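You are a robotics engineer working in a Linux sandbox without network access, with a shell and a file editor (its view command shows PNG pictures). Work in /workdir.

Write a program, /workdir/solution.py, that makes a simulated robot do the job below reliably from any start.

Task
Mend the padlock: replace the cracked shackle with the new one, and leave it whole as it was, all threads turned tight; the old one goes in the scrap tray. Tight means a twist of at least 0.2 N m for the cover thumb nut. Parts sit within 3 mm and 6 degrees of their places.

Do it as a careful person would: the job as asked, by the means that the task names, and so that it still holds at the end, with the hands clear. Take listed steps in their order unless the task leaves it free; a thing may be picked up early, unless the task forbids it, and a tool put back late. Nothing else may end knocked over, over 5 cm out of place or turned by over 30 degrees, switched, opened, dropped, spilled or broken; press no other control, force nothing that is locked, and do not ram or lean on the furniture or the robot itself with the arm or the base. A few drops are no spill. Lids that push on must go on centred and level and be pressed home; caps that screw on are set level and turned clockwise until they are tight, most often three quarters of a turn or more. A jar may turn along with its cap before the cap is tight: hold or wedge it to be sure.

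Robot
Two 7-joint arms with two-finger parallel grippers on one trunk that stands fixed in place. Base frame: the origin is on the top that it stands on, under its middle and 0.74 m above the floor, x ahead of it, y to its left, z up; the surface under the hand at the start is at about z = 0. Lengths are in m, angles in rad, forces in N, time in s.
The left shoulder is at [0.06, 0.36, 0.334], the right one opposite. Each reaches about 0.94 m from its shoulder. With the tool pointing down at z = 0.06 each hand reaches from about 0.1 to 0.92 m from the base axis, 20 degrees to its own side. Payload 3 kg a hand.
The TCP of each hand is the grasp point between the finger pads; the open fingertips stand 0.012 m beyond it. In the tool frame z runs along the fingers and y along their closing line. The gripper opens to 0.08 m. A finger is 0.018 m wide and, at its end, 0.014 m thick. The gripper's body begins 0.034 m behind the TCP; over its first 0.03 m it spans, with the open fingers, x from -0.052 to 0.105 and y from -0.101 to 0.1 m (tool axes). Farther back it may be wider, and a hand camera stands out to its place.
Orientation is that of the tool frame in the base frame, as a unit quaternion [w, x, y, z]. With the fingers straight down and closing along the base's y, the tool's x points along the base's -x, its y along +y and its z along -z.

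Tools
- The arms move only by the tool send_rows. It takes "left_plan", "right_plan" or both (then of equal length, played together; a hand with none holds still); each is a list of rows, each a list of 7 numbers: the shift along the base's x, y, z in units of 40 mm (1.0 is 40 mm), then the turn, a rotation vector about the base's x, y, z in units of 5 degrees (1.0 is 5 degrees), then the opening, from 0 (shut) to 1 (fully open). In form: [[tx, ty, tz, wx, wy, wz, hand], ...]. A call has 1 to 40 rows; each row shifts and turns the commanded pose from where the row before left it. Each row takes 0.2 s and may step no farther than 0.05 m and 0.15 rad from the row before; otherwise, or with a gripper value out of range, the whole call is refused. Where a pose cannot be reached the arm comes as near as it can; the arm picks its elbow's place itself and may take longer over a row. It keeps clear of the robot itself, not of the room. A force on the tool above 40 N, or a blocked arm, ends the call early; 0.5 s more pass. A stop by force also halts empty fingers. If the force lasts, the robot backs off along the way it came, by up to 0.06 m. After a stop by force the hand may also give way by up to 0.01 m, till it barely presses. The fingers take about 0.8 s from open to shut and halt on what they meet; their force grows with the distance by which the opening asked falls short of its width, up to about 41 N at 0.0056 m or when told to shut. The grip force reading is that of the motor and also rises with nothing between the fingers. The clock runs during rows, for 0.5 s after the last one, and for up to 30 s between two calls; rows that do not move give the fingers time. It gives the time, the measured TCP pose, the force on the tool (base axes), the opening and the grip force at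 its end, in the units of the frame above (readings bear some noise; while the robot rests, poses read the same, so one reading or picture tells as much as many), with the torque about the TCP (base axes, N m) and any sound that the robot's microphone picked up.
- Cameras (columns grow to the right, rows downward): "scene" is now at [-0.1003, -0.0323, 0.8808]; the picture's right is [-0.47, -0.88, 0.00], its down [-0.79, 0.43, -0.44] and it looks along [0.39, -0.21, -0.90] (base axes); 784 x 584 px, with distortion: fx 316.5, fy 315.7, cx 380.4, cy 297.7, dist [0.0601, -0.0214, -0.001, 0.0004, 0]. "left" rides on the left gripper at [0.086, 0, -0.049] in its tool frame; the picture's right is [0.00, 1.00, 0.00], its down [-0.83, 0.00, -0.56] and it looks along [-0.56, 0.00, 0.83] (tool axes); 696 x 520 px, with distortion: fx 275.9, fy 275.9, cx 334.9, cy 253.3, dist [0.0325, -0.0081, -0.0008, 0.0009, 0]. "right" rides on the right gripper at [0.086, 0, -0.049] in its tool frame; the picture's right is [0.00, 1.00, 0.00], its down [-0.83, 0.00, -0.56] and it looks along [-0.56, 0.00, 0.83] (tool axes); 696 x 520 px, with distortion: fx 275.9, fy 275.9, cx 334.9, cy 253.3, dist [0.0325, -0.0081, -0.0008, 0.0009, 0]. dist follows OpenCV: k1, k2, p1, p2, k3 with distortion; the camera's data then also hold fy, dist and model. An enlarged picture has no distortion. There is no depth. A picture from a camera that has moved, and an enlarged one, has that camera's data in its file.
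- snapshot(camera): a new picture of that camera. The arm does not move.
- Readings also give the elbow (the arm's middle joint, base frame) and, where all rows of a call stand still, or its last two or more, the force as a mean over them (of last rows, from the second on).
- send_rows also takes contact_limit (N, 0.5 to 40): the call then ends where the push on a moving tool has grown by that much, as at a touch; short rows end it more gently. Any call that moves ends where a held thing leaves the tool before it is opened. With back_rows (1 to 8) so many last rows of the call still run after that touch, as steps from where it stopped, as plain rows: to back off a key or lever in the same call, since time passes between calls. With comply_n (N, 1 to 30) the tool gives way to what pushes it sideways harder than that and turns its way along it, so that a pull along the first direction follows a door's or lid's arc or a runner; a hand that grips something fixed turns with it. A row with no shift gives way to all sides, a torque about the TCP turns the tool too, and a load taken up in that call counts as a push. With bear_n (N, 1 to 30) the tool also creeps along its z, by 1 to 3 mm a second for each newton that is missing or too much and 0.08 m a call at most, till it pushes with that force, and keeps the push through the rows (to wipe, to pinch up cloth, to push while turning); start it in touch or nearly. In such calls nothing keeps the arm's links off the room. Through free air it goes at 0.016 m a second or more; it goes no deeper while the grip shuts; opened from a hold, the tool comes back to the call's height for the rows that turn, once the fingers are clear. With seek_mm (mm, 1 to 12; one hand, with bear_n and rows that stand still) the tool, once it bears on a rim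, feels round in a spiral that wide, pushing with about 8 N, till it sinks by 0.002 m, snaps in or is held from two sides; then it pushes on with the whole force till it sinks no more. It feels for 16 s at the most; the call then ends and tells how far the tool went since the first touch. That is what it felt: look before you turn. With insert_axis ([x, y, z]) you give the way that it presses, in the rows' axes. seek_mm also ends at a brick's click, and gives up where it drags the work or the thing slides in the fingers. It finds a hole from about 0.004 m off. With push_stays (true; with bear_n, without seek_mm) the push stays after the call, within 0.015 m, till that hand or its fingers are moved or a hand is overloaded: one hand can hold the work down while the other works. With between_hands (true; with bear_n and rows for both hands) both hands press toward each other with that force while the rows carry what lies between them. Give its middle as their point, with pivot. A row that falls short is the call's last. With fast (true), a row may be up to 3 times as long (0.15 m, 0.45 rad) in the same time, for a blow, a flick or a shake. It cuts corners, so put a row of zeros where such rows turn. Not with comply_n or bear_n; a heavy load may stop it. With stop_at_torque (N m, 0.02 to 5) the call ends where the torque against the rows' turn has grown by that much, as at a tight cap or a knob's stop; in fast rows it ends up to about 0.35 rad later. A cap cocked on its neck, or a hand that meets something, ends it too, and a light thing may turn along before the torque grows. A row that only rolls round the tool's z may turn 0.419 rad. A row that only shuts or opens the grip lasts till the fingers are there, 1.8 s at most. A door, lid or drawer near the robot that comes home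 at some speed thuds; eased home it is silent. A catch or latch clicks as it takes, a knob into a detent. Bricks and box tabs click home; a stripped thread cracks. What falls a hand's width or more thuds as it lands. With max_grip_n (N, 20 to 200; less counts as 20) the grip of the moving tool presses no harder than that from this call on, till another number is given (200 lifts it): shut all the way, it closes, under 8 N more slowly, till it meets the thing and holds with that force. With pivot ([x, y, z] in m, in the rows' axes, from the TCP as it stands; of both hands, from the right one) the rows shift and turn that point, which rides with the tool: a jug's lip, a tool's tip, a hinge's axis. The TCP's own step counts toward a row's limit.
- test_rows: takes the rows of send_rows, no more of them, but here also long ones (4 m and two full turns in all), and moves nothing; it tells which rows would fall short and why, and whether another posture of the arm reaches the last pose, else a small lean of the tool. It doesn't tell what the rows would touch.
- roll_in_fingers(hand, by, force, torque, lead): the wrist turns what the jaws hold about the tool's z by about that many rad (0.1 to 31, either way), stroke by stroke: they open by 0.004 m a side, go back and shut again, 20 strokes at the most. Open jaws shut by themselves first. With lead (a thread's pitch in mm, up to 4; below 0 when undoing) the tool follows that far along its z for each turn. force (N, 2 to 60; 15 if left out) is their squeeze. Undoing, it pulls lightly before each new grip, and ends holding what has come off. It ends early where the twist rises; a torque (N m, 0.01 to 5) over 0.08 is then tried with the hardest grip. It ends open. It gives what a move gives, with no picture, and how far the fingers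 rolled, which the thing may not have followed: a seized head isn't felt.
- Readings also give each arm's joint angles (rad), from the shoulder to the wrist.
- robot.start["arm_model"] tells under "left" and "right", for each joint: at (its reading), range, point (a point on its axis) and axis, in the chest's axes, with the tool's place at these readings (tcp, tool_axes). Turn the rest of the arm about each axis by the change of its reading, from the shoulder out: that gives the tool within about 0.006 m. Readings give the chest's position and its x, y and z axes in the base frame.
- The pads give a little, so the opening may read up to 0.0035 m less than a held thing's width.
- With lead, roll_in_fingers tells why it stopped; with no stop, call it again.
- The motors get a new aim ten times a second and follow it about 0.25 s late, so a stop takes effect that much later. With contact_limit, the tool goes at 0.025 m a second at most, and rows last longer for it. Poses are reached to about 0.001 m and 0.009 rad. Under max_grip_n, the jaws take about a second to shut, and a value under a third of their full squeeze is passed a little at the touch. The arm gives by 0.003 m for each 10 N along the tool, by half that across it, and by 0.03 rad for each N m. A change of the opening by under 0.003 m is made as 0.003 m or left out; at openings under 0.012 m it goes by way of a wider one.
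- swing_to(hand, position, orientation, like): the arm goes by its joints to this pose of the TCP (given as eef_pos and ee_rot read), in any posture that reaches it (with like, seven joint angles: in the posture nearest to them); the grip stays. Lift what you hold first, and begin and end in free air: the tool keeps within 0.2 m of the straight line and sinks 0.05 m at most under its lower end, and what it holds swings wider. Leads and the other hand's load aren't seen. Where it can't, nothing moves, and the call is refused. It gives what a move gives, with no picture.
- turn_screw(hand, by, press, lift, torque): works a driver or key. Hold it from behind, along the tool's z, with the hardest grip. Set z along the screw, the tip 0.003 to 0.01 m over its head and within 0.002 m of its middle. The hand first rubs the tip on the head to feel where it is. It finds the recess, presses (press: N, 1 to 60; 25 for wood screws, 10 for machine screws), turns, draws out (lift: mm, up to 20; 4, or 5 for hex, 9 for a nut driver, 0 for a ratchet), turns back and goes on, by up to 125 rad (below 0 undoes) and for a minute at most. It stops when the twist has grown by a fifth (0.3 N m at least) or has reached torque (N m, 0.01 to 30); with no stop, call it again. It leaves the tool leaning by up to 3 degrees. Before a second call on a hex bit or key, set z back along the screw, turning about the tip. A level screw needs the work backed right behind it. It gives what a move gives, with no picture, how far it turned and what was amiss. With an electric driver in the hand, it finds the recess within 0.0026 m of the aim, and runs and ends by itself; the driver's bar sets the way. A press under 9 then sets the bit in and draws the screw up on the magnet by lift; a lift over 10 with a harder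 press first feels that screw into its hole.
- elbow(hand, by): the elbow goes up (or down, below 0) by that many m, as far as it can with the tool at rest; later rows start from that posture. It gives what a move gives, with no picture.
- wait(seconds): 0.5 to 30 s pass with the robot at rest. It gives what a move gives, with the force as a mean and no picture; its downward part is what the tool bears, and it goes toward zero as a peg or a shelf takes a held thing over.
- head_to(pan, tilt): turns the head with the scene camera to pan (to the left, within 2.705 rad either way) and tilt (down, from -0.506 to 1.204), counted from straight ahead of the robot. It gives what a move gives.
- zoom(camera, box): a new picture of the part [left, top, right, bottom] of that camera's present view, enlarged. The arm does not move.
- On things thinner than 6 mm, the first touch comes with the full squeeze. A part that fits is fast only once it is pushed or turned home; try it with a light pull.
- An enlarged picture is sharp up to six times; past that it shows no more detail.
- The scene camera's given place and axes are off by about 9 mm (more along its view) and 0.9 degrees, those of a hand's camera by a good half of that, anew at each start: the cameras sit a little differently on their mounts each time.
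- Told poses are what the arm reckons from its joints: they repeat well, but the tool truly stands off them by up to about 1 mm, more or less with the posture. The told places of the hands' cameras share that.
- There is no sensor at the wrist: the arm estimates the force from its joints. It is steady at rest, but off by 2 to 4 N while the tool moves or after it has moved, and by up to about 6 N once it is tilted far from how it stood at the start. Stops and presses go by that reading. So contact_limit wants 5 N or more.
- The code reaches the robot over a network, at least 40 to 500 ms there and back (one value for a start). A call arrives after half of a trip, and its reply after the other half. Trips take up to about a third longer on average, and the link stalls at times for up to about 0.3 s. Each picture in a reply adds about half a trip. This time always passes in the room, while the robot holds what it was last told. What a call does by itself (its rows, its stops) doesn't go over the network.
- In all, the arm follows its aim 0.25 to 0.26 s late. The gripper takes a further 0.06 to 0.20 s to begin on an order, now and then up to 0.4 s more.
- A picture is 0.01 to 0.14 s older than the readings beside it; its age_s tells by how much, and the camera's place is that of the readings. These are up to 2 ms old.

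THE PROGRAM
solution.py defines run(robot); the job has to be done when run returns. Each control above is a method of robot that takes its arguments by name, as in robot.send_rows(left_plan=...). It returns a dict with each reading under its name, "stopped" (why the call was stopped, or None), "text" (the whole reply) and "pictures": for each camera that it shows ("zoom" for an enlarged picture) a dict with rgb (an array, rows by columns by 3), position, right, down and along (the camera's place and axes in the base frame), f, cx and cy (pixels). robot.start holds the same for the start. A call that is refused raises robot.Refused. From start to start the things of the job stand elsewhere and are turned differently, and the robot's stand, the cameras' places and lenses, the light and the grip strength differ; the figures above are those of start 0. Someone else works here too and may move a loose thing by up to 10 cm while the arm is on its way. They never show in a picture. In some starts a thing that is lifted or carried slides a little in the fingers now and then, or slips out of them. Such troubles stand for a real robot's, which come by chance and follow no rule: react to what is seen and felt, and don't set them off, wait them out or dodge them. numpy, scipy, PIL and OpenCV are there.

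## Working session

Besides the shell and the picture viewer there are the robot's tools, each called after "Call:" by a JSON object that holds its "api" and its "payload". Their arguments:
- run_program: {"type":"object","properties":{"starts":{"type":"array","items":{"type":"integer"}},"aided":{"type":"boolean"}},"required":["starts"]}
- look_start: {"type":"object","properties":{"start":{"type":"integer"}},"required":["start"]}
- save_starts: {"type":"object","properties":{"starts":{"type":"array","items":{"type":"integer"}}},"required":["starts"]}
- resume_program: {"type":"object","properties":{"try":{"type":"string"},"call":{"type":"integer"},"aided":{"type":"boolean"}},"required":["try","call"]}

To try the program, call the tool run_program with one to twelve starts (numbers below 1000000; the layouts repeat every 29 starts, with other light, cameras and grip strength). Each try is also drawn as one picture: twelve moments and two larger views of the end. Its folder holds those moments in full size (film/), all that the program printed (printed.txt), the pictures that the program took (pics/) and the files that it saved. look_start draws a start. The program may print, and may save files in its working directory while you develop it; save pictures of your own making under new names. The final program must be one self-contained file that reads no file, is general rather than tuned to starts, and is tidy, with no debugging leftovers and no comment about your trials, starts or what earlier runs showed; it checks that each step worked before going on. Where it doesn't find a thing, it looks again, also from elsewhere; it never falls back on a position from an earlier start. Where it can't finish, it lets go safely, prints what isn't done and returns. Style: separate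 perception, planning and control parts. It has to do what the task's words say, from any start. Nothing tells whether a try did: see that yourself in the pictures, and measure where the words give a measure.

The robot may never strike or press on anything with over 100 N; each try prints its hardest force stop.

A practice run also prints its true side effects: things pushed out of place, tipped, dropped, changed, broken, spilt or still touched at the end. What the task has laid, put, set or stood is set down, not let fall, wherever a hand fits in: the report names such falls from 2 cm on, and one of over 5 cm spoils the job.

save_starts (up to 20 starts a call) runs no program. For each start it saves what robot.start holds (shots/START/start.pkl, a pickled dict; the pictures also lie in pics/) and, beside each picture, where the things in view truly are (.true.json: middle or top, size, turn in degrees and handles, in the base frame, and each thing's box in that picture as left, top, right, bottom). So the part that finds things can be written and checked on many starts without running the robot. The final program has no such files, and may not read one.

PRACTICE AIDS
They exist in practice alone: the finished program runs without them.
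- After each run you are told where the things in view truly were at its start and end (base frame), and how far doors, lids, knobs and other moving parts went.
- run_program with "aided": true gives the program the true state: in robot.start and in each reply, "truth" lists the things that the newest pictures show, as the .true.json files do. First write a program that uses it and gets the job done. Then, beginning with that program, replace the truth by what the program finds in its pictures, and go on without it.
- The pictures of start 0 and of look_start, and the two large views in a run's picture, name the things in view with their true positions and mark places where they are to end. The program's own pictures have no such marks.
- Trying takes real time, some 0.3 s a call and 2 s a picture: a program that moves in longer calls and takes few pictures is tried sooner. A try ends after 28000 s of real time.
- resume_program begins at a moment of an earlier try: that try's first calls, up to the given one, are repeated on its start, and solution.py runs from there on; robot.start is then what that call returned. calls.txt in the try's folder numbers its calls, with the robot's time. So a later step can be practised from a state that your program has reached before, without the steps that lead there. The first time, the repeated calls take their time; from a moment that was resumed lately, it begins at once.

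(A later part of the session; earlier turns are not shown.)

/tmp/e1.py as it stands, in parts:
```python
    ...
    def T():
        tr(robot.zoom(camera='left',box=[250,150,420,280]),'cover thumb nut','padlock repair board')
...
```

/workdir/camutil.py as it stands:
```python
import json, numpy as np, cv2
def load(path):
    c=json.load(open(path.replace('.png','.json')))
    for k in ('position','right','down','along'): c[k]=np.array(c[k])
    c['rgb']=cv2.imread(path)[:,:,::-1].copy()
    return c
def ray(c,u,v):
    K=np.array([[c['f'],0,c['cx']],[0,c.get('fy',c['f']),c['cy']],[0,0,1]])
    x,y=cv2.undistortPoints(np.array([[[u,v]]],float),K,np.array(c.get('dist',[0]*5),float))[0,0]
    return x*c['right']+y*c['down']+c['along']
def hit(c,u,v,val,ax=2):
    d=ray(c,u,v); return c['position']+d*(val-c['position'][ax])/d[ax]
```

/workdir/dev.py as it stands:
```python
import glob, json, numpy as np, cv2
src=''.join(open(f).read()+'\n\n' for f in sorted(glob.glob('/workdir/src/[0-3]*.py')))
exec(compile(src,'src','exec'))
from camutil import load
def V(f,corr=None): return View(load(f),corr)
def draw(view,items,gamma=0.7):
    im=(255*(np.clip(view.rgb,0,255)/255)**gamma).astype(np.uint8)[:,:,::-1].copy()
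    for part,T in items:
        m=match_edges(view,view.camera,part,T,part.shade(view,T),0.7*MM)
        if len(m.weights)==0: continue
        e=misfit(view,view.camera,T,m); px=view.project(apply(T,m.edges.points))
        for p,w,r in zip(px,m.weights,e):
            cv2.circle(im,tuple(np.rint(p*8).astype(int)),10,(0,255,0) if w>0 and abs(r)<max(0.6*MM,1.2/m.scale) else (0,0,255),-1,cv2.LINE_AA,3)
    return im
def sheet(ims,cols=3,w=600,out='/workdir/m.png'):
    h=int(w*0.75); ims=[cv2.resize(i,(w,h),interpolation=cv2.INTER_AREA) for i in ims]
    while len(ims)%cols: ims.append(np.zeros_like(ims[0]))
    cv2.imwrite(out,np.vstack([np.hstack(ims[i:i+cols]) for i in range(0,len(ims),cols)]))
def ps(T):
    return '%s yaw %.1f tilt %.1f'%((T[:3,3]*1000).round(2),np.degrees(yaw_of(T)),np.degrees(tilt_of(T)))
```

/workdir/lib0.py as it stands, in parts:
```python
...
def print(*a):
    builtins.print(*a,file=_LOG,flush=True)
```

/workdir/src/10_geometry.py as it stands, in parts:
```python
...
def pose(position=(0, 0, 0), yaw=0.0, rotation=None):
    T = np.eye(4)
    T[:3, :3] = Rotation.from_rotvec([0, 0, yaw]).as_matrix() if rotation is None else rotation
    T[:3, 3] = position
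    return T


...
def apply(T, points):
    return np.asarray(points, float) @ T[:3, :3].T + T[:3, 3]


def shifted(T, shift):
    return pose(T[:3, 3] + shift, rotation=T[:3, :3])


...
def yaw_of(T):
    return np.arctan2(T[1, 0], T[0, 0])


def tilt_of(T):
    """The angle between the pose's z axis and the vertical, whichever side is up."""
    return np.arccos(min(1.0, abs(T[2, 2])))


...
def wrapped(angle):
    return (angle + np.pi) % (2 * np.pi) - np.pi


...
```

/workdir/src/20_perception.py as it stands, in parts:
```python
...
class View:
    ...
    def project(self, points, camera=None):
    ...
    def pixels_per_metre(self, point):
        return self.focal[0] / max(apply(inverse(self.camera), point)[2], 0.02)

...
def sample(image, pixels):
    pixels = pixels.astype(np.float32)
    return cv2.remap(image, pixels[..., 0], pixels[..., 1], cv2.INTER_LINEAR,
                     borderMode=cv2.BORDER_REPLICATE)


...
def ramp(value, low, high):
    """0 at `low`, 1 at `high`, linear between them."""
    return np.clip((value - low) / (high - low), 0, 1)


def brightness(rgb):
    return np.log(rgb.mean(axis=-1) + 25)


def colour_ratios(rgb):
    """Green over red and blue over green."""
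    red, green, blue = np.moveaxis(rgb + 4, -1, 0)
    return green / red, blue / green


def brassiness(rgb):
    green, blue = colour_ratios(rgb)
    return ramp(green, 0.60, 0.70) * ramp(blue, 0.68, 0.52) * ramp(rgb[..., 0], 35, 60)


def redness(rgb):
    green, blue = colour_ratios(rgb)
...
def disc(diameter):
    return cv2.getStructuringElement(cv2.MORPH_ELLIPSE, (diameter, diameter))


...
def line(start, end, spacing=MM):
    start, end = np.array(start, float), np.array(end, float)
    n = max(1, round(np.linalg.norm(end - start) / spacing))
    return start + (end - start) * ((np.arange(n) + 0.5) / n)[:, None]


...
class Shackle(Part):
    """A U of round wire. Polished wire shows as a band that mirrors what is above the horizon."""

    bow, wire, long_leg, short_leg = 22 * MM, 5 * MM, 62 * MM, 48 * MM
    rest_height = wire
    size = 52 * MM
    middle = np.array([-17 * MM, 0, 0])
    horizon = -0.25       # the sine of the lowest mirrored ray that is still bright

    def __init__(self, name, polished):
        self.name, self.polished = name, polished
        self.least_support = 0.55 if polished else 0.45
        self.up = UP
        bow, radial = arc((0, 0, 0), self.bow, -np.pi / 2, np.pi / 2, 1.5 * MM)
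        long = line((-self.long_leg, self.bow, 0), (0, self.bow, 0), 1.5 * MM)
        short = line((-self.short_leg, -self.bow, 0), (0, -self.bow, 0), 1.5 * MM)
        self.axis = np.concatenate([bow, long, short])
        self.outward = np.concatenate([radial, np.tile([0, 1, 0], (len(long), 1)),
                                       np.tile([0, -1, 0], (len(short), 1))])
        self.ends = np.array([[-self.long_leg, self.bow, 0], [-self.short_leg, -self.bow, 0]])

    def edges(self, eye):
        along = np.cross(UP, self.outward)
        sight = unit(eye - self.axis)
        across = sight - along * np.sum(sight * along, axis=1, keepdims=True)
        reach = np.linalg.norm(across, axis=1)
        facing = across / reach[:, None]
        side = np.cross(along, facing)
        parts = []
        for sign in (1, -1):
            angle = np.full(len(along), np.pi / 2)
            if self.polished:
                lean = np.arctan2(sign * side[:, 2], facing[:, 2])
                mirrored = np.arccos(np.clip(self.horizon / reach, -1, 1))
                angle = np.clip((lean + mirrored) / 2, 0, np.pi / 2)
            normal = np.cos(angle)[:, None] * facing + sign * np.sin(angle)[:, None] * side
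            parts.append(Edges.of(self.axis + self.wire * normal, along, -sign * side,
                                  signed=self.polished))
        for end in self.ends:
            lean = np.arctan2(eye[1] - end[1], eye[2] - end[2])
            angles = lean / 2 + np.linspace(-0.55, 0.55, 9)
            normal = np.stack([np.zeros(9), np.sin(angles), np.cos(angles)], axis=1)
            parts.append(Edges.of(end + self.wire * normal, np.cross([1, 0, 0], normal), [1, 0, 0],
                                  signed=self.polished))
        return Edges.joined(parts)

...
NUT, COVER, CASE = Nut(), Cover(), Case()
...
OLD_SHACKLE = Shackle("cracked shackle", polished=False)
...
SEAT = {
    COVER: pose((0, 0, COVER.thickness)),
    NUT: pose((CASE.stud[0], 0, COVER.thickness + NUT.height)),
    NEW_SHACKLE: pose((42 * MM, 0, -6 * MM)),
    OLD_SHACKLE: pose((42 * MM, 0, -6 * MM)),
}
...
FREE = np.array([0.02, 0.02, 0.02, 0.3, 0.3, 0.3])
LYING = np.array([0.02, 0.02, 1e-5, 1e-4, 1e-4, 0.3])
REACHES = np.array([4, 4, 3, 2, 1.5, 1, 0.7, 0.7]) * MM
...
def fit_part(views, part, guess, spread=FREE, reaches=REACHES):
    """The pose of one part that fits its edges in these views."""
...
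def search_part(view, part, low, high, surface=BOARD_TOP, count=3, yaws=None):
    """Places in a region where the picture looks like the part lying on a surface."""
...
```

```bash
cd /workdir
python - <<'EOF'
import re
p='/workdir/src/20_perception.py'
s=open(p).read()
s=s.replace('''def brassiness(rgb):
    green, blue = colour_ratios(rgb)
    return ramp(green, 0.60, 0.70) * ramp(blue, 0.68, 0.52) * ramp(rgb[..., 0], 35, 60)
''','''def brassiness(rgb):
    """Yellow, or the white of brass that mirrors a lamp."""
    green, blue = colour_ratios(rgb)
    yellow = ramp(green, 0.60, 0.70) * ramp(blue, 0.68, 0.52) * ramp(rgb[..., 0], 35, 60)
    return np.maximum(yellow, ramp(rgb[..., :2].min(axis=-1), 205, 235))
''')
open(p,'w').write(s)
EOF
python /tmp/t1.py
```

```text
    0.9 [142.4  -31.32  54.01] yaw 0.0 tilt 0.0 0.96
    0.94 [145.86 -24.87  53.78] yaw -0.0 tilt 0.0 0.94
    0.93 [152.77 -28.06  55.22] yaw 0.0 tilt 0.0 0.98
    0.67 [142.23 -26.04  53.84] yaw 0.0 tilt 0.0 0.97
1L [2.22 1.12 6.5 ] [ 0.18 -0.3  -0.53] nut [146.98 -30.    48.  ] yaw 0.0 tilt 0.0 cover [157.96 -30.01  35.  ] yaw 0.4 tilt 0.0 [0.98 0.93 0.93 0.96 0.98 0.97 0.97 0.54] 0.5
      res [-0.43 -0.06  1.04] [ 0.31  0.03 -0.28] [0.16 0.88]
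      res [0.31 0.88 1.18] [-0.03 -0.44 -0.87] [0.34 0.38]
      res [1.74 0.02 2.15] [-0.15 -0.03 -0.09] [0.39 0.13]
      res [-0.61  0.98  0.76] [-0.08  0.17  0.17] [0.07 0.36]
    0.6 [150.47 -26.73  47.75] yaw -0.0 tilt 0.0 0.98
    0.84 [145.1  -27.51  48.6 ] yaw -0.0 tilt 0.0 1.0
    0.91 [147.16 -33.39  50.58] yaw 0.0 tilt 0.0 0.95
    0.9 [144.44 -29.12  49.04] yaw 0.0 tilt 0.0 1.0
2 [-4.19 -2.02 -2.5 ] [0.22 0.36 0.3 ] nut [147.85 -30.6   48.  ] yaw 0.0 tilt 0.0 cover [158.87 -30.42  35.  ] yaw 0.1 tilt 0.0 [0.96 0.82 1.   0.95 0.72 0.96 1.   0.96] 0.4
      res [-0.16  0.01  0.32] [ 0.33  0.05 -0.28] [0.13 0.42]
      res [ 0.13 -0.6   1.23] [0.03 0.01 0.04] [0.   0.53]
      res [3.19 0.01 3.07] [-0.    0.04 -0.03] [0.14 0.22]
      res [ 0.23 -1.79  1.65] [-0.03  0.12 -0.12] [0.13 0.24]
    0.86 [156.12 -30.25  41.17] yaw -0.0 tilt 0.0 0.97
    0.85 [148.04 -20.71  41.84] yaw 0.0 tilt 0.0 1.0
    0.87 [140.   -27.67  43.72] yaw 0.0 tilt 0.0 0.87
    0.92 [147.66 -22.54  41.86] yaw 0.0 tilt 0.0 0.81
16 [  0.96  -2.96 -12.24] [0.46 0.21 0.04] nut [146.27 -30.62  48.  ] yaw 0.0 tilt 0.0 cover [157.41 -30.49  35.  ] yaw 0.1 tilt 0.0 [0.94 0.8  1.   0.95 0.73 0.96 0.79 0.95] 0.4
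      res [-0.19 -0.01  0.55] [ 0.17 -0.02 -0.01] [0.11 0.63]
      res [-0.02 -0.6   1.13] [-0.02 -0.28  0.66] [-0.02  0.7 ]
      res [ 2.85 -0.15  2.68] [ 0.37 -0.01  0.3 ] [0.1  0.46]
      res [-0.09 -1.15  1.01] [-0.08 -0.04  0.  ] [-0.05  0.22]
    0.95 [154.24 -29.98  33.39] yaw -0.0 tilt 0.0 0.95
    0.82 [147.86 -23.64  32.78] yaw 0.0 tilt 0.0 1.0
    0.92 [141.56 -29.67  34.17] yaw 0.0 tilt 0.0 1.0
    0.82 [147.32 -23.95  32.66] yaw 0.0 tilt 0.0 0.88
17 [ -0.81   2.22 -17.41] [-0.11  0.38  0.12] nut [147.28 -31.01  48.  ] yaw 0.0 tilt 0.0 cover [158.39 -30.88  35.  ] yaw 0.2 tilt 0.0 [0.94 0.84 1.   0.95 1.   0.97 0.88 0.96] 0.4
      res [-0.62 -0.11  1.09] [0.03 0.03 0.09] [0.25 0.49]
      res [ 0.09 -0.25  0.53] [ 0.02 -0.28  0.74] [0.12 0.9 ]
      res [ 1.8  -0.05  1.95] [ 0.13 -0.02  0.2 ] [0.34 0.45]
      res [ 0.07 -0.65  0.6 ] [ 0.04  0.02 -0.04] [0.25 0.22]
    0.94 [149.17 -33.22  41.24] yaw -0.0 tilt 0.0 0.95
    0.86 [148.36 -28.48  40.75] yaw 0.0 tilt 0.0 1.0
    0.95 [144.98 -28.56  42.87] yaw 0.0 tilt 0.0 0.99
    0.92 [147.93 -28.3   41.26] yaw -0.0 tilt 0.0 0.84
19 [ 2.16  0.18 -7.97] [-0.44  0.12  0.2 ] nut [145.67 -31.33  48.  ] yaw 0.0 tilt 0.0 cover [156.73 -31.21  35.  ] yaw 0.4 tilt 0.0 [0.94 0.82 1.   0.95 0.99 0.96 0.84 0.96] 0.4
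      res [-0.43 -0.09  0.73] [ 0.2   0.02 -0.14] [0.33 0.61]
      res [ 0.04 -0.21  0.41] [-0.01  0.09 -0.02] [0.31 0.66]
      res [ 2.59 -0.2   2.61] [ 0.22 -0.03  0.2 ] [0.45 0.26]
      res [ 0.02 -1.07  1.03] [ 0.02  0.16 -0.1 ] [0.28 0.2 ]
    0.92 [152.9  -28.02  46.94] yaw 0.0 tilt 0.0 0.95
    0.87 [146.   -20.8   46.06] yaw -0.0 tilt 0.0 1.0
    0.87 [140.27 -27.67  47.99] yaw 0.0 tilt 0.0 1.0
    0.83 [146.05 -22.09  46.7 ] yaw 0.0 tilt 0.0 0.88
21 [ 0.55 -4.85 -6.31] [ 0.24 -0.1   0.28] nut [145.69 -28.96  48.  ] yaw 0.0 tilt 0.0 cover [156.83 -28.78  35.  ] yaw 0.5 tilt 0.0 [0.94 0.81 1.   0.97 1.   0.97 0.89 0.97] 0.4
      res [-0.64 -0.13  0.95] [-0.04 -0.03  0.11] [0.46 0.62]
      res [-0.01  0.06 -0.07] [-0.03 -0.26  0.71] [0.41 0.87]
      res [ 2.14 -0.2   1.81] [ 0.12 -0.05  0.08] [0.65 0.31]
      res [ 0.1  -0.68  0.58] [0.04 0.03 0.06] [0.4  0.15]
    0.82 [149.22 -28.05  44.71] yaw 0.0 tilt 0.0 0.95
    0.86 [144.52 -27.66  44.07] yaw 0.0 tilt 0.0 1.0
    0.93 [144.99 -32.28  45.79] yaw 0.0 tilt 0.0 1.0
    0.87 [144.44 -28.47  44.96] yaw -0.0 tilt 0.0 1.0
26 [-2.3  -1.11 -5.46] [-0.23  0.07  0.03] nut [146.56 -30.77  48.  ] yaw 0.0 tilt 0.0 cover [157.66 -30.59  35.  ] yaw 0.0 tilt 0.0 [0.96 0.82 1.   0.96 0.95 0.96 1.   0.97] 0.4
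      res [-0.53 -0.05  0.99] [ 0.24  0.   -0.05] [-0.02  0.33]
      res [ 0.01 -0.23  0.45] [-0.03  0.02 -0.01] [-0.04  0.54]
      res [ 2.43 -0.05  2.24] [-0.03  0.06 -0.14] [0.07 0.17]
      res [ 0.06 -1.53  1.36] [-0.09 -0.07  0.03] [-0.02  0.11]
```

```bash
cd /workdir; cat > /tmp/t2.py <<'EOF'
import sys; sys.path.insert(0,'/workdir')
from dev import *
import pickle
cal=pickle.load(open('/tmp/cal.pkl','rb'))
def crop(v,T,items,half=0.02):
    im=(255*(np.clip(v.rgb,0,255)/255)**0.8).astype(np.uint8)[:,:,::-1].copy()
    c=v.project(apply(T,[0,0,-0.005])); h=half*v.pixels_per_metre(T[:3,3]); k=250/h
    M=np.array([[k,0,333-k*c[0]],[0,k,250-k*c[1]]]); im=cv2.warpAffine(im,M,(666,500),flags=cv2.INTER_CUBIC)
    for pts,col in items:
        for p in v.project(apply(T,pts)): cv2.circle(im,tuple(np.rint((M@[*p,1])*8).astype(int)),9,col,-1,cv2.LINE_AA,3)
    return im
it=[(arc((0,0,0),12*MM)[0],(255,0,0)),(arc((0,0,-0.001),13*MM)[0],(0,0,255)),(arc((0,0,-0.012),13*MM)[0],(0,255,0)),(arc((0,0,0),3.7*MM)[0],(255,0,0))]
ims=[]
for f,k,p in (('011_start17/pics/018_zoom',17,(147.28,-31.01,48)),('011_start17/pics/013_zoom',17,(147.28,-31.01,48)),('011_start2/pics/020_zoom',2,(147.85,-30.6,48)),('010_start1/pics/048_zoom','1L',(150,-111.5,24)),('010_start1/pics/045_zoom','1L',(150,-111.5,24)),('012_start1/pics/'+sorted(glob.glob('/workdir/runs/012_start1/pics/*zoom.png'))[-3].split('/')[-1][:-4],'1L',(147.2,-29.4,60))):
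    v=V('/workdir/runs/'+f+'.png',cal[k]); T=pose(np.array(p)/1000)
    if k=='1L': T=fit_part([v],NUT,T,LYING).pose; print(ps(T))
    ims.append(crop(v,T,it))
sheet(ims,3,600)
EOF
python /tmp/t2.py
```

```text
[ 149.82 -111.5    24.  ] yaw -0.0 tilt 0.0
[ 150.25 -112.02   24.  ] yaw -0.0 tilt 0.0
[147.18 -30.86  60.  ] yaw -0.0 tilt 0.0
```

View /workdir/m.png

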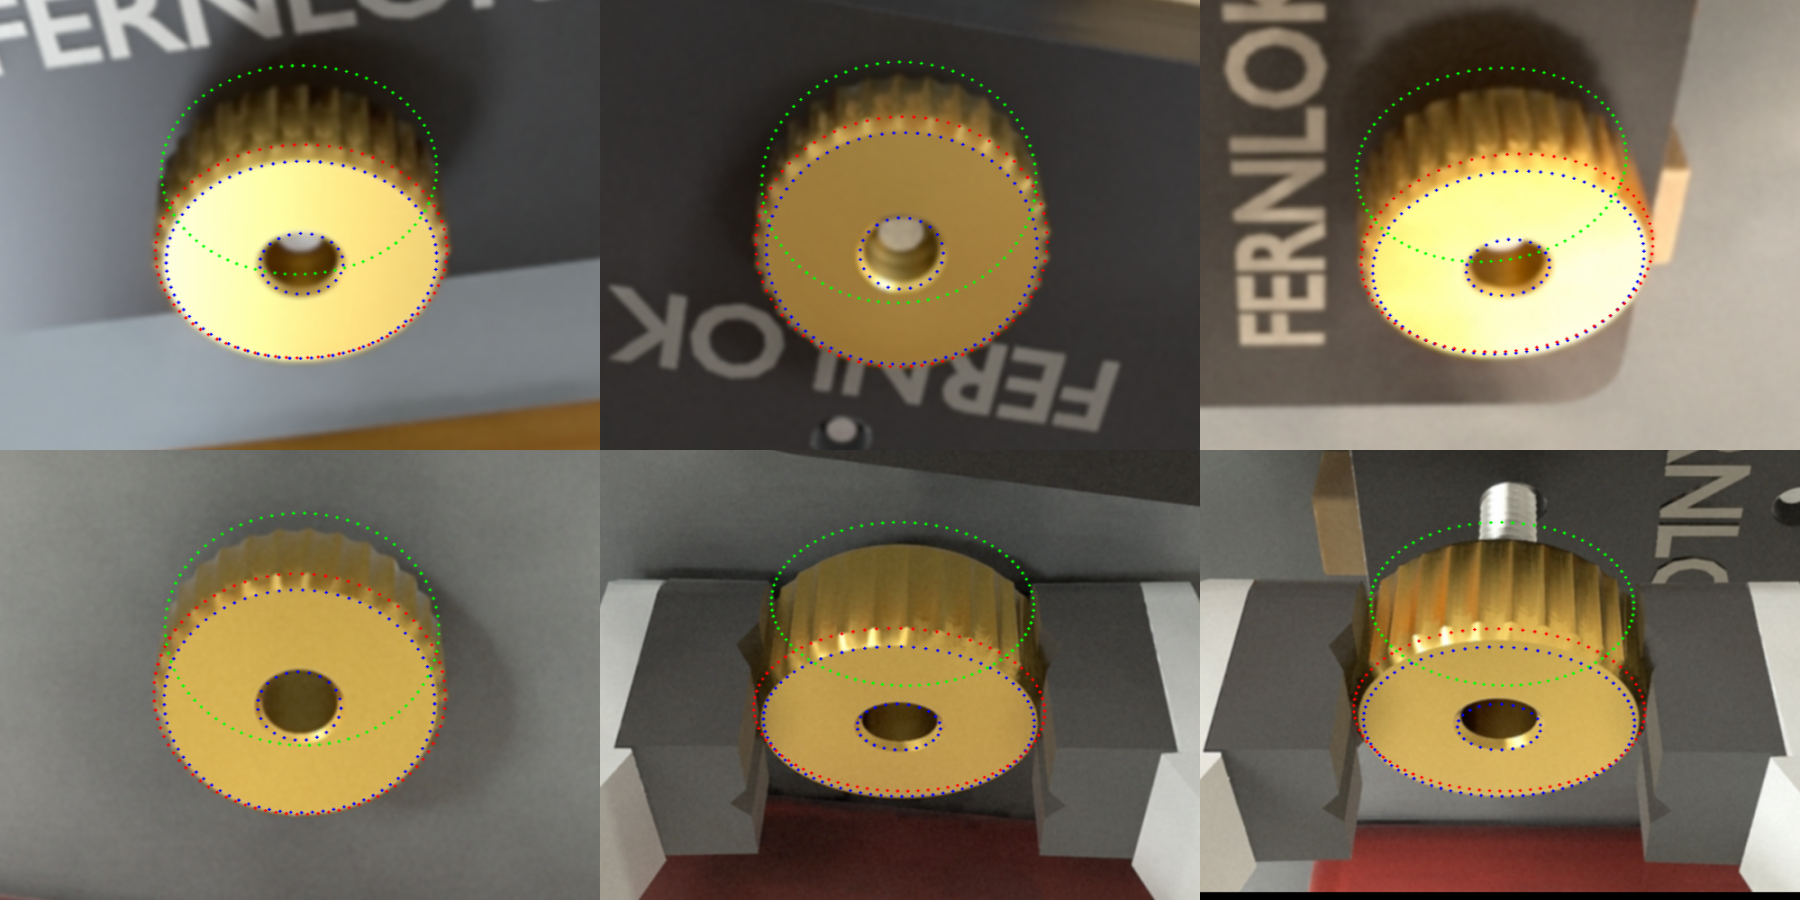

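```bash
cd /workdir; cat > /tmp/t3.py <<'EOF'
import sys; sys.path.insert(0,'/workdir')
from dev import *
import pickle,time
cal=pickle.load(open('/tmp/cal.pkl','rb'))
ims=[]
for s in (2,16,17,19,21,26):
    print(s,[l.strip()[18:] for l in open(f'/workdir/runs/011_start{s}/printed.txt') if 'TRUTH new' in l][-1])
    views=[V(f,cal[s]) for f in sorted(glob.glob(f'/workdir/runs/011_start{s}/pics/*_zoom.png'))[6:8]]
    fits=[]
    for v in views:
        t0=time.time()
        c=search_part(v,NEW_SHACKLE,(0.08,0.08),(0.3,0.22),count=3)
        f=fit_part([v],NEW_SHACKLE,c[0][1]); fits.append(f)
        print('   ',[round(x[0],2) for x in c],ps(f.pose),round(f.support,2),round(time.time()-t0,2))
    f=fit_part(views,NEW_SHACKLE,fits[0].pose)
    print('  both',ps(f.pose),round(f.support,2),'mid',(apply(f.pose,[-0.017,0,0])*1000).round(1),'yaw-90',round(np.degrees(wrapped(yaw_of(f.pose)-np.pi/2)),1),'ends z',(apply(f.pose,NEW_SHACKLE.ends)[:,2]*1000).round(1),'min z',round(apply(f.pose,NEW_SHACKLE.axis)[:,2].min()*1000,1))
    ims+=[draw(v,[(NEW_SHACKLE,f.pose)],1) for v in views]
sheet(ims,4,480)
EOF
python /tmp/t3.py
```

```text
2 [0.099, 0.173, 0.016] [0.058, 0.092, 0.014] -141.0 0 [0.009, 0.023]
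    [0.99, 0.75, 0.6] [109.69 159.42  17.68] yaw -50.6 tilt 1.9 0.97 0.31
    [0.96, 0.64, 0.6] [109.46 162.28  19.81] yaw -50.2 tilt 4.5 0.67 0.3
  both [109.85 160.14  16.11] yaw -51.0 tilt 1.2 0.89 mid [ 99.1 173.3  16.4] yaw-90 -141.0 ends z [17.4 16.6] min z 15.7
16 [0.26, 0.125, 0.016] [0.058, 0.092, 0.014] 1.0 0 [0.009, 0.023]
    [0.88, 0.69, 0.59] [258.24 139.04  19.07] yaw 90.2 tilt 0.8 0.91 0.3
    [0.92, 0.7, 0.59] [260.02 141.99  15.23] yaw 90.5 tilt 2.2 0.74 0.29
  both [259.9  140.28  16.24] yaw 91.0 tilt 1.9 0.77 mid [260.2 123.3  15.8] yaw-90 1.0 ends z [14.2 15.6] min z 14.3
17 [0.226, 0.178, 0.022] [0.058, 0.092, 0.014] 161.0 15 [0.007, 0.036]
    [0.84, 0.66, 0.65] [220.5  161.29  22.43] yaw -108.9 tilt 15.1 0.88 0.3
    [0.68, 0.39, 0.39] [220.07 161.88  19.3 ] yaw -111.2 tilt 15.0 0.82 0.29
  both [220.9  161.61  21.05] yaw -108.9 tilt 13.8 0.71 mid [226.4 177.7  21.1] yaw-90 161.1 ends z [16.1 26.6] min z 15.8
19 [0.156, 0.129, 0.025] [0.058, 0.092, 0.014] -108.0 14 [0.005, 0.045]
    [0.85, 0.53, 0.5] [168.79 121.19  22.15] yaw -20.7 tilt 13.6 0.62 0.28
    [0.66, 0.46, 0.44] [169.72 123.15  18.79] yaw -18.3 tilt 15.1 0.76 0.29
  both [169.49 121.54  21.2 ] yaw -19.6 tilt 14.7 0.66 mid [153.8 127.1  24.5] yaw-90 -109.6 ends z [29.5 34.1] min z 15.6
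21 [0.277, 0.111, 0.014] [0.058, 0.092, 0.014] 1.0 17 [-0.005, 0.033]
    [0.6, 0.41, 0.4] [275.02 126.38  22.09] yaw 89.6 tilt 6.9 0.66 0.29
    [0.87, 0.69, 0.58] [276.04 128.14  16.04] yaw 90.1 tilt 17.7 0.92 0.29
  both [274.14 125.52  23.24] yaw 88.8 tilt 6.9 0.56 mid [273.8 108.5  22.5] yaw-90 -1.2 ends z [22.9 18.6] min z 18.7
26 [0.093, 0.142, 0.016] [0.058, 0.092, 0.014] -43.0 0 [0.009, 0.023]
    [0.87, 0.69, 0.58] [103.95 153.17  17.71] yaw 46.5 tilt 2.5 0.77 0.29
    [0.84, 0.5, 0.43] [103.82 154.71  18.48] yaw 48.7 tilt 9.4 0.68 0.29
  both [104.39 152.85  17.47] yaw 46.4 tilt 1.3 0.71 mid [ 92.7 140.5  17.1] yaw-90 -43.6 ends z [16.3 16.3] min z 16.3
```

View /workdir/m.png

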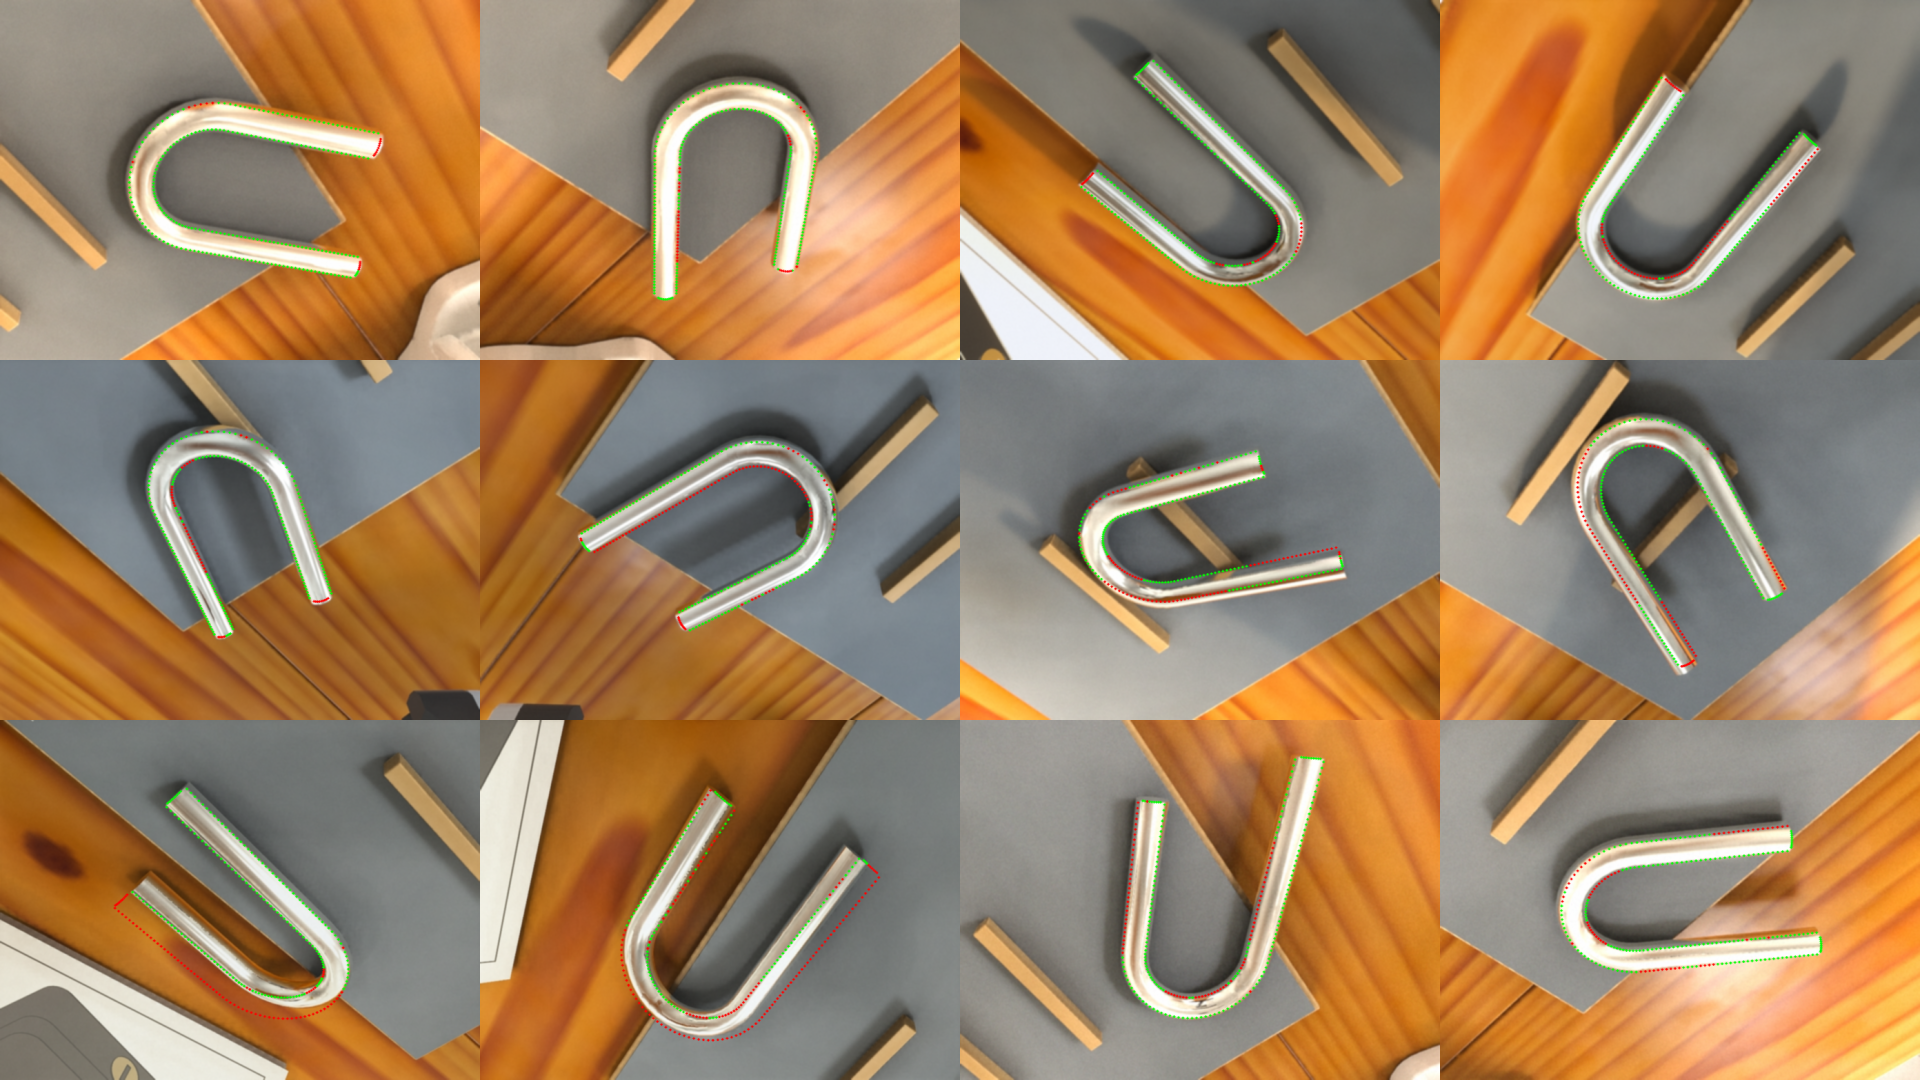

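```bash
cd /workdir; cat > /tmp/t4.py <<'EOF'
import sys; sys.path.insert(0,'/workdir')
from dev import *
import pickle,time
cal=pickle.load(open('/tmp/cal.pkl','rb'))
def shade(self,view,T):
    s=view.pixels_per_metre(T[:3,3]); b=view.rgb[...,2]
    b=cv2.morphologyEx(b,cv2.MORPH_CLOSE,disc(2*int(CL*MM*s/2)+1))
    return np.log(b+40)
Shackle.shade=shade
R2=np.array([7,6,5,4,3,2,1.5,1,1])*MM
TR={2:(99,173,16,-141,0),16:(260,125,16,1,0),17:(226,178,22,161,15),19:(156,129,25,-108,14),21:(277,111,14,1,17),26:(93,142,16,-43,0)}
D={s:[V(f,cal[s]) for f in sorted(glob.glob(f'/workdir/runs/011_start{s}/pics/*_zoom.png'))[6:8]] for s in TR}
G={s:[search_part(v,NEW_SHACKLE,(0.08,0.08),(0.3,0.22),count=1)[0][1] for v in D[s]] for s in TR}
def d(f,s): return '%s %5.1f %5.1f s%.2f'%(np.array2string(apply(f.pose,[-0.017,0,0])*1000-TR[s][:3],formatter={'float':lambda x:'%4.1f'%x}),np.degrees(wrapped(yaw_of(f.pose)-np.pi/2))-TR[s][3],np.degrees(tilt_of(f.pose))-TR[s][4],f.support)
for CL,hz in ((5,-0.25),(5,0),(5,-0.5)):
    Shackle.horizon=hz; print(CL,hz); ims=[]
    for s in TR:
        fits=[fit_part([v],NEW_SHACKLE,g,FREE,R2) for v,g in zip(D[s],G[s])]
        f=fit_part(D[s],NEW_SHACKLE,max(fits,key=lambda f:f.support).pose,FREE,R2[2:])
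        print(s,'\t',' | '.join(d(x,s) for x in fits+[f]))
        ims+=[draw(v,[(NEW_SHACKLE,f.pose)],1) for v in D[s]]
    if hz==-0.25: sheet(ims,4,480)
EOF
python /tmp/t4.py
```

```text
5 -0.25
2 	 [-0.1 -0.2  1.8]   0.5   2.1 s0.93 | [-1.4  1.9 -2.3]  -0.9   3.0 s0.70 | [ 0.1  0.1  0.9]   0.0   1.2 s0.80
16 	 [-1.3 -2.8  2.5]  -0.8   0.4 s0.86 | [ 0.2 -2.0  0.7]  -0.7   1.7 s0.86 | [ 0.2 -1.7 -0.2]  -0.3   1.8 s0.82
17 	 [-0.2 -0.8  1.0]   0.2   0.2 s0.70 | [-0.0 -0.2 -1.6]  -1.5   0.7 s0.72 | [ 0.4 -0.3 -0.4]   0.0  -0.1 s0.70
19 	 [-2.0 -1.0  0.3]  -1.2  -0.7 s0.70 | [-1.7 -1.7  1.2]  -0.6   1.0 s0.66 | [-1.8 -1.6  0.9]  -0.6   0.5 s0.67
21 	 [-2.7 -0.7  2.1]  -0.9  -0.0 s0.88 | [-1.0  0.5 -0.5]  -1.0   0.3 s0.89 | [-1.0  0.5 -0.3]  -0.4  -0.5 s0.86
26 	 [-0.4 -1.5  1.4]  -0.3   1.8 s0.73 | [ 0.1 -1.2  1.5]  -0.6   1.0 s0.72 | [-0.2 -1.5  1.1]  -0.6   1.1 s0.74
5 0
2 	 [-0.2 -0.4  2.4]   0.2   1.2 s0.99 | [ 0.3  0.5  0.5]  -0.7   1.5 s0.94 | [ 0.2  0.5  0.3]  -0.1   1.2 s0.89
16 	 [-2.5 -3.3  4.2]  -1.1   0.7 s0.86 | [ 0.5 -2.7  2.6]  -0.6   1.2 s0.83 | [-0.2 -1.8  0.1]  -0.8   2.0 s0.80
17 	 [-0.2 -1.4  1.6]   0.6   0.6 s0.96 | [ 0.9 -0.9 -0.0]  -0.6   0.6 s0.98 | [ 0.6 -0.9 -0.9]   0.3  -0.3 s0.87
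19 	 [-2.2 -1.4  1.5]  -1.1  -0.2 s0.98 | [-1.1 -1.9  1.9]  -0.8   1.3 s0.94 | [-1.3 -1.4  0.8]  -0.4   0.9 s0.85
21 	 [-2.7 -0.6  1.8]  -1.0  -1.1 s0.73 | [-0.7 -0.3  1.9]  -1.0   1.5 s0.91 | [-1.0  1.0 -0.7]  -0.4  -1.8 s0.75
26 	 [-0.5 -1.6  2.2]  -0.5   1.2 s0.96 | [ 1.2 -1.8  2.6]  -0.5   1.0 s0.98 | [ 0.1 -0.5  0.4]  -0.7   0.3 s0.90
5 -0.5
2 	 [ 0.0  1.0  0.3]   0.8   3.2 s0.59 | [-3.6  3.8 -6.2]  -0.9   5.3 s0.62 | [-0.1  1.9 -1.2]   0.1   2.2 s0.58
16 	 [-0.7 -2.6  1.9]  -0.7   1.5 s0.64 | [-0.1 -1.8 -0.7]  -0.7   2.2 s0.85 | [ 0.3 -2.1  0.2]  -0.5   1.0 s0.79
17 	 [ 4.1  2.8 -8.7]   1.4 -10.5 s0.52 | [-0.9  0.5 -3.4]  -2.5   2.3 s0.52 | [ 0.7 -0.6 -0.8]   0.9   2.7 s0.53
19 	 [ 0.0  0.6 -4.7]  -2.7  -2.8 s0.60 | [-3.5  2.0 -10.2]  -0.2   3.5 s0.66 | [-2.2 -1.7  0.9]  -1.0  -0.2 s0.66
21 	 [-0.7 -0.0 -0.4]  -0.8  -0.0 s0.86 | [-0.7  0.7 -1.7]  -1.0   1.7 s0.79 | [-1.3 -0.1  0.4]  -1.0   0.1 s0.76
26 	 [-1.0 -0.9  0.3]  -0.7   4.3 s0.81 | [-1.0 -0.6  0.8]  -0.5   1.4 s0.61 | [-0.3 -1.5  0.3]  -0.5   0.5 s0.86
```

```bash
cd /workdir; python - <<'EOF'
p='/workdir/src/20_perception.py'
s=open(p).read()
s=s.replace('''        if self.polished:
            return np.log(view.rgb[..., 2] + 40)
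        return brightness(view.rgb)
''','''        streak = 2 * int(2.5 * MM * view.pixels_per_metre(T[:3, 3])) + 1
        light = view.rgb[..., 2] if self.polished else view.rgb.mean(axis=-1)
        return np.log(cv2.morphologyEx(light, cv2.MORPH_CLOSE, disc(min(streak, 41))) + 40)
''').replace('horizon = -0.25 ','horizon = -0.08 ').replace("        self.up = UP\n","")
open(p,'w').write(s)
EOF
cat > /tmp/t5.py <<'EOF'
import sys; sys.path.insert(0,'/workdir')
from dev import *
import pickle,time
cal=pickle.load(open('/tmp/cal.pkl','rb'))['1L']
P='/workdir/runs/010_start1/pics/'
case=pose((0.1585,-0.030,0.027)); ims=[]
def t(f,part,T,sp=LYING,R=REACHES):
    v=V(P+f+'.png',cal); t0=time.time(); r=fit_part([v],part,T,sp,R); print(f,part.name,ps(r.pose),round(r.support,2),round(time.time()-t0,2)); return v,r.pose
for f in ('084_zoom','086_zoom','088_zoom','075_left','066_zoom','068_zoom'):
    v,T=t(f,CASE,shifted(case,[0.0015,-0.0015,0])); items=[(CASE,T)]
    if f[:2]=='06': items.append((OLD_SHACKLE,t(f,OLD_SHACKLE,shifted(case@SEAT[OLD_SHACKLE],[0.002,0.001,0]))[1]))
    ims.append(draw(v,items))
for f,T,sp in (('051_zoom',case@SEAT[COVER],LYING),('055_zoom',case@SEAT[COVER],FREE),('057_zoom',shifted(case@SEAT[COVER],[0,0,0.025]),FREE),('064_zoom',pose((0.235,0.046,0.019),np.pi/2),FREE)):
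    v,T=t(f,COVER,T,sp); ims.append(draw(v,[(COVER,T)]))
print([(round(s,2),ps(T)) for s,T in search_part(v,COVER,(0.2,0),(0.27,0.1))])
v,T=t('075_left',OLD_SHACKLE,pose((0.199,-0.03,0.057)),FREE); ims.append(draw(v,[(OLD_SHACKLE,T)]))
v=V(P+'081_left.png',cal); c=search_part(v,OLD_SHACKLE,(0.1,-0.25),(0.25,-0.1),0.015); print([(round(s,2),ps(T)) for s,T in c])
v,T=t('081_left',OLD_SHACKLE,c[0][1],FREE); ims.append(draw(v,[(OLD_SHACKLE,T)]))
sheet(ims,4,480)
EOF
python /tmp/t5.py
```

```text
084_zoom case [158.05 -30.49  27.  ] yaw 0.2 tilt 0.0 1.0 0.05
086_zoom case [158.34 -30.52  27.  ] yaw 0.2 tilt 0.0 1.0 0.05
088_zoom case [158.2  -30.65  27.  ] yaw 0.2 tilt 0.0 1.0 0.05
075_left case [157.64 -30.57  27.  ] yaw 0.5 tilt 0.0 1.0 0.05
066_zoom case [158.53 -30.39  27.  ] yaw 0.4 tilt 0.0 1.0 0.05
066_zoom cracked shackle [203.82 -30.22  21.  ] yaw -2.2 tilt 0.0 0.29 0.04
068_zoom case [158.5  -30.42  27.  ] yaw 0.4 tilt 0.0 1.0 0.05
068_zoom cracked shackle [198.83 -30.14  21.  ] yaw -0.1 tilt 0.0 0.37 0.04
051_zoom cover [158.56 -30.45  35.  ] yaw 0.4 tilt 0.0 0.96 0.02
055_zoom cover [158.45 -30.73  34.97] yaw 0.4 tilt 0.4 0.95 0.02
057_zoom cover [158.79 -30.45  60.  ] yaw 0.4 tilt 0.4 0.95 0.02
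064_zoom cover [234.98  45.47  18.59] yaw 90.1 tilt 0.4 0.97 0.02
[(1.25, '[235.  45.  19.] yaw 90.0 tilt 0.0'), (0.74, '[223.  46.  19.] yaw 90.0 tilt 0.0'), (0.71, '[247.  46.  19.] yaw 90.0 tilt 0.0')]
075_left cracked shackle [197.43 -29.86  57.41] yaw 0.2 tilt 0.4 0.44 0.03
[(0.95, '[ 196. -203.   20.] yaw 0.0 tilt 0.0'), (0.63, '[ 157. -201.   20.] yaw -180.0 tilt 0.0'), (0.52, '[ 184. -201.   20.] yaw 5.0 tilt 0.0')]
081_left cracked shackle [ 194.58 -202.56   19.99] yaw 0.1 tilt 2.6 0.53 0.02
```

View /workdir/m.png

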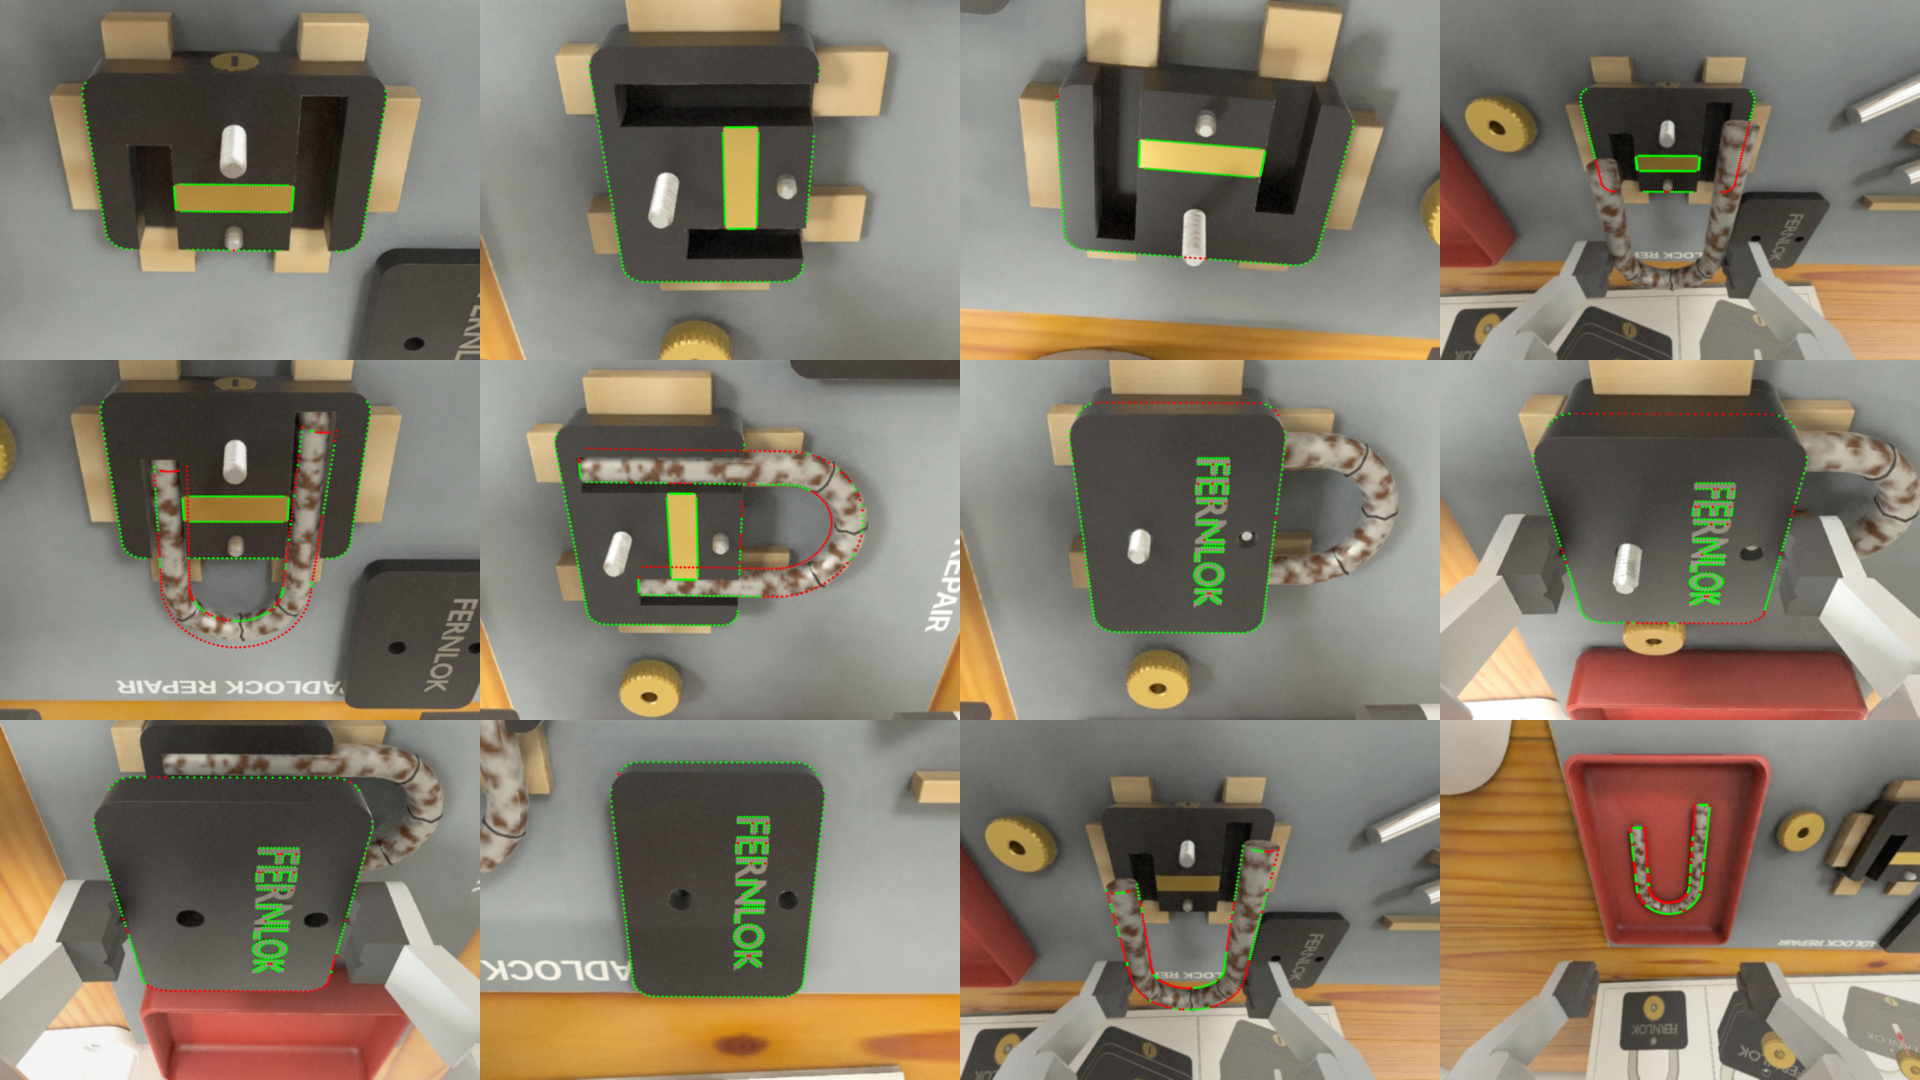

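```bash
cd /workdir; cat > /tmp/t6.py <<'EOF'
import sys; sys.path.insert(0,'/workdir')
from dev import *
import pickle
C=pickle.load(open('/tmp/cal.pkl','rb')); cal=C['1L']
P='/workdir/runs/010_start1/pics/'
ims=[]
def top(v,T,z,lo=(-0.03,-0.04),hi=(0.075,0.04),step=0.000125):
    x,y=np.meshgrid(np.arange(lo[0],hi[0],step),np.arange(hi[1],lo[1],-step))
    im=sample(v.rgb,v.project(apply(T,np.stack([x,y,np.full_like(x,z)],-1))))
    im=(255*(im/255)**0.55).astype(np.uint8)[:,:,::-1].copy()
    for k in range(int(lo[0]*200),int(hi[0]*200)+1):
        u=int(round((k*0.005-lo[0])/step)); cv2.line(im,(u,0),(u,im.shape[0]),(0,255,255) if k%2==0 else (0,120,120),1)
        if k%2==0: cv2.putText(im,str(k*5),(u+2,15),0,0.5,(255,255,255))
    return im
v=V(P+'068_zoom.png',cal); T=pose((0.1585,-0.03042,0.027),np.radians(0.4)); ims.append(top(v,T,-0.003))
v=V(P+'086_zoom.png',cal); T=pose((0.15834,-0.03052,0.027),np.radians(0.2)); ims.append(top(v,T,0))
for s in (2,26):
    views=[V(f,C[s]) for f in sorted(glob.glob(f'/workdir/runs/011_start{s}/pics/*_zoom.png'))[6:8]]
    f=fit_part(views,NEW_SHACKLE,search_part(views[0],NEW_SHACKLE,(0.08,0.08),(0.3,0.22),count=1)[0][1],LYING)
    ims.append(top(views[0],f.pose@pose((-0.042,0,0)),0.004))
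sheet(ims,2,840)
EOF
python /tmp/t6.py
```

```text
(no output)
```

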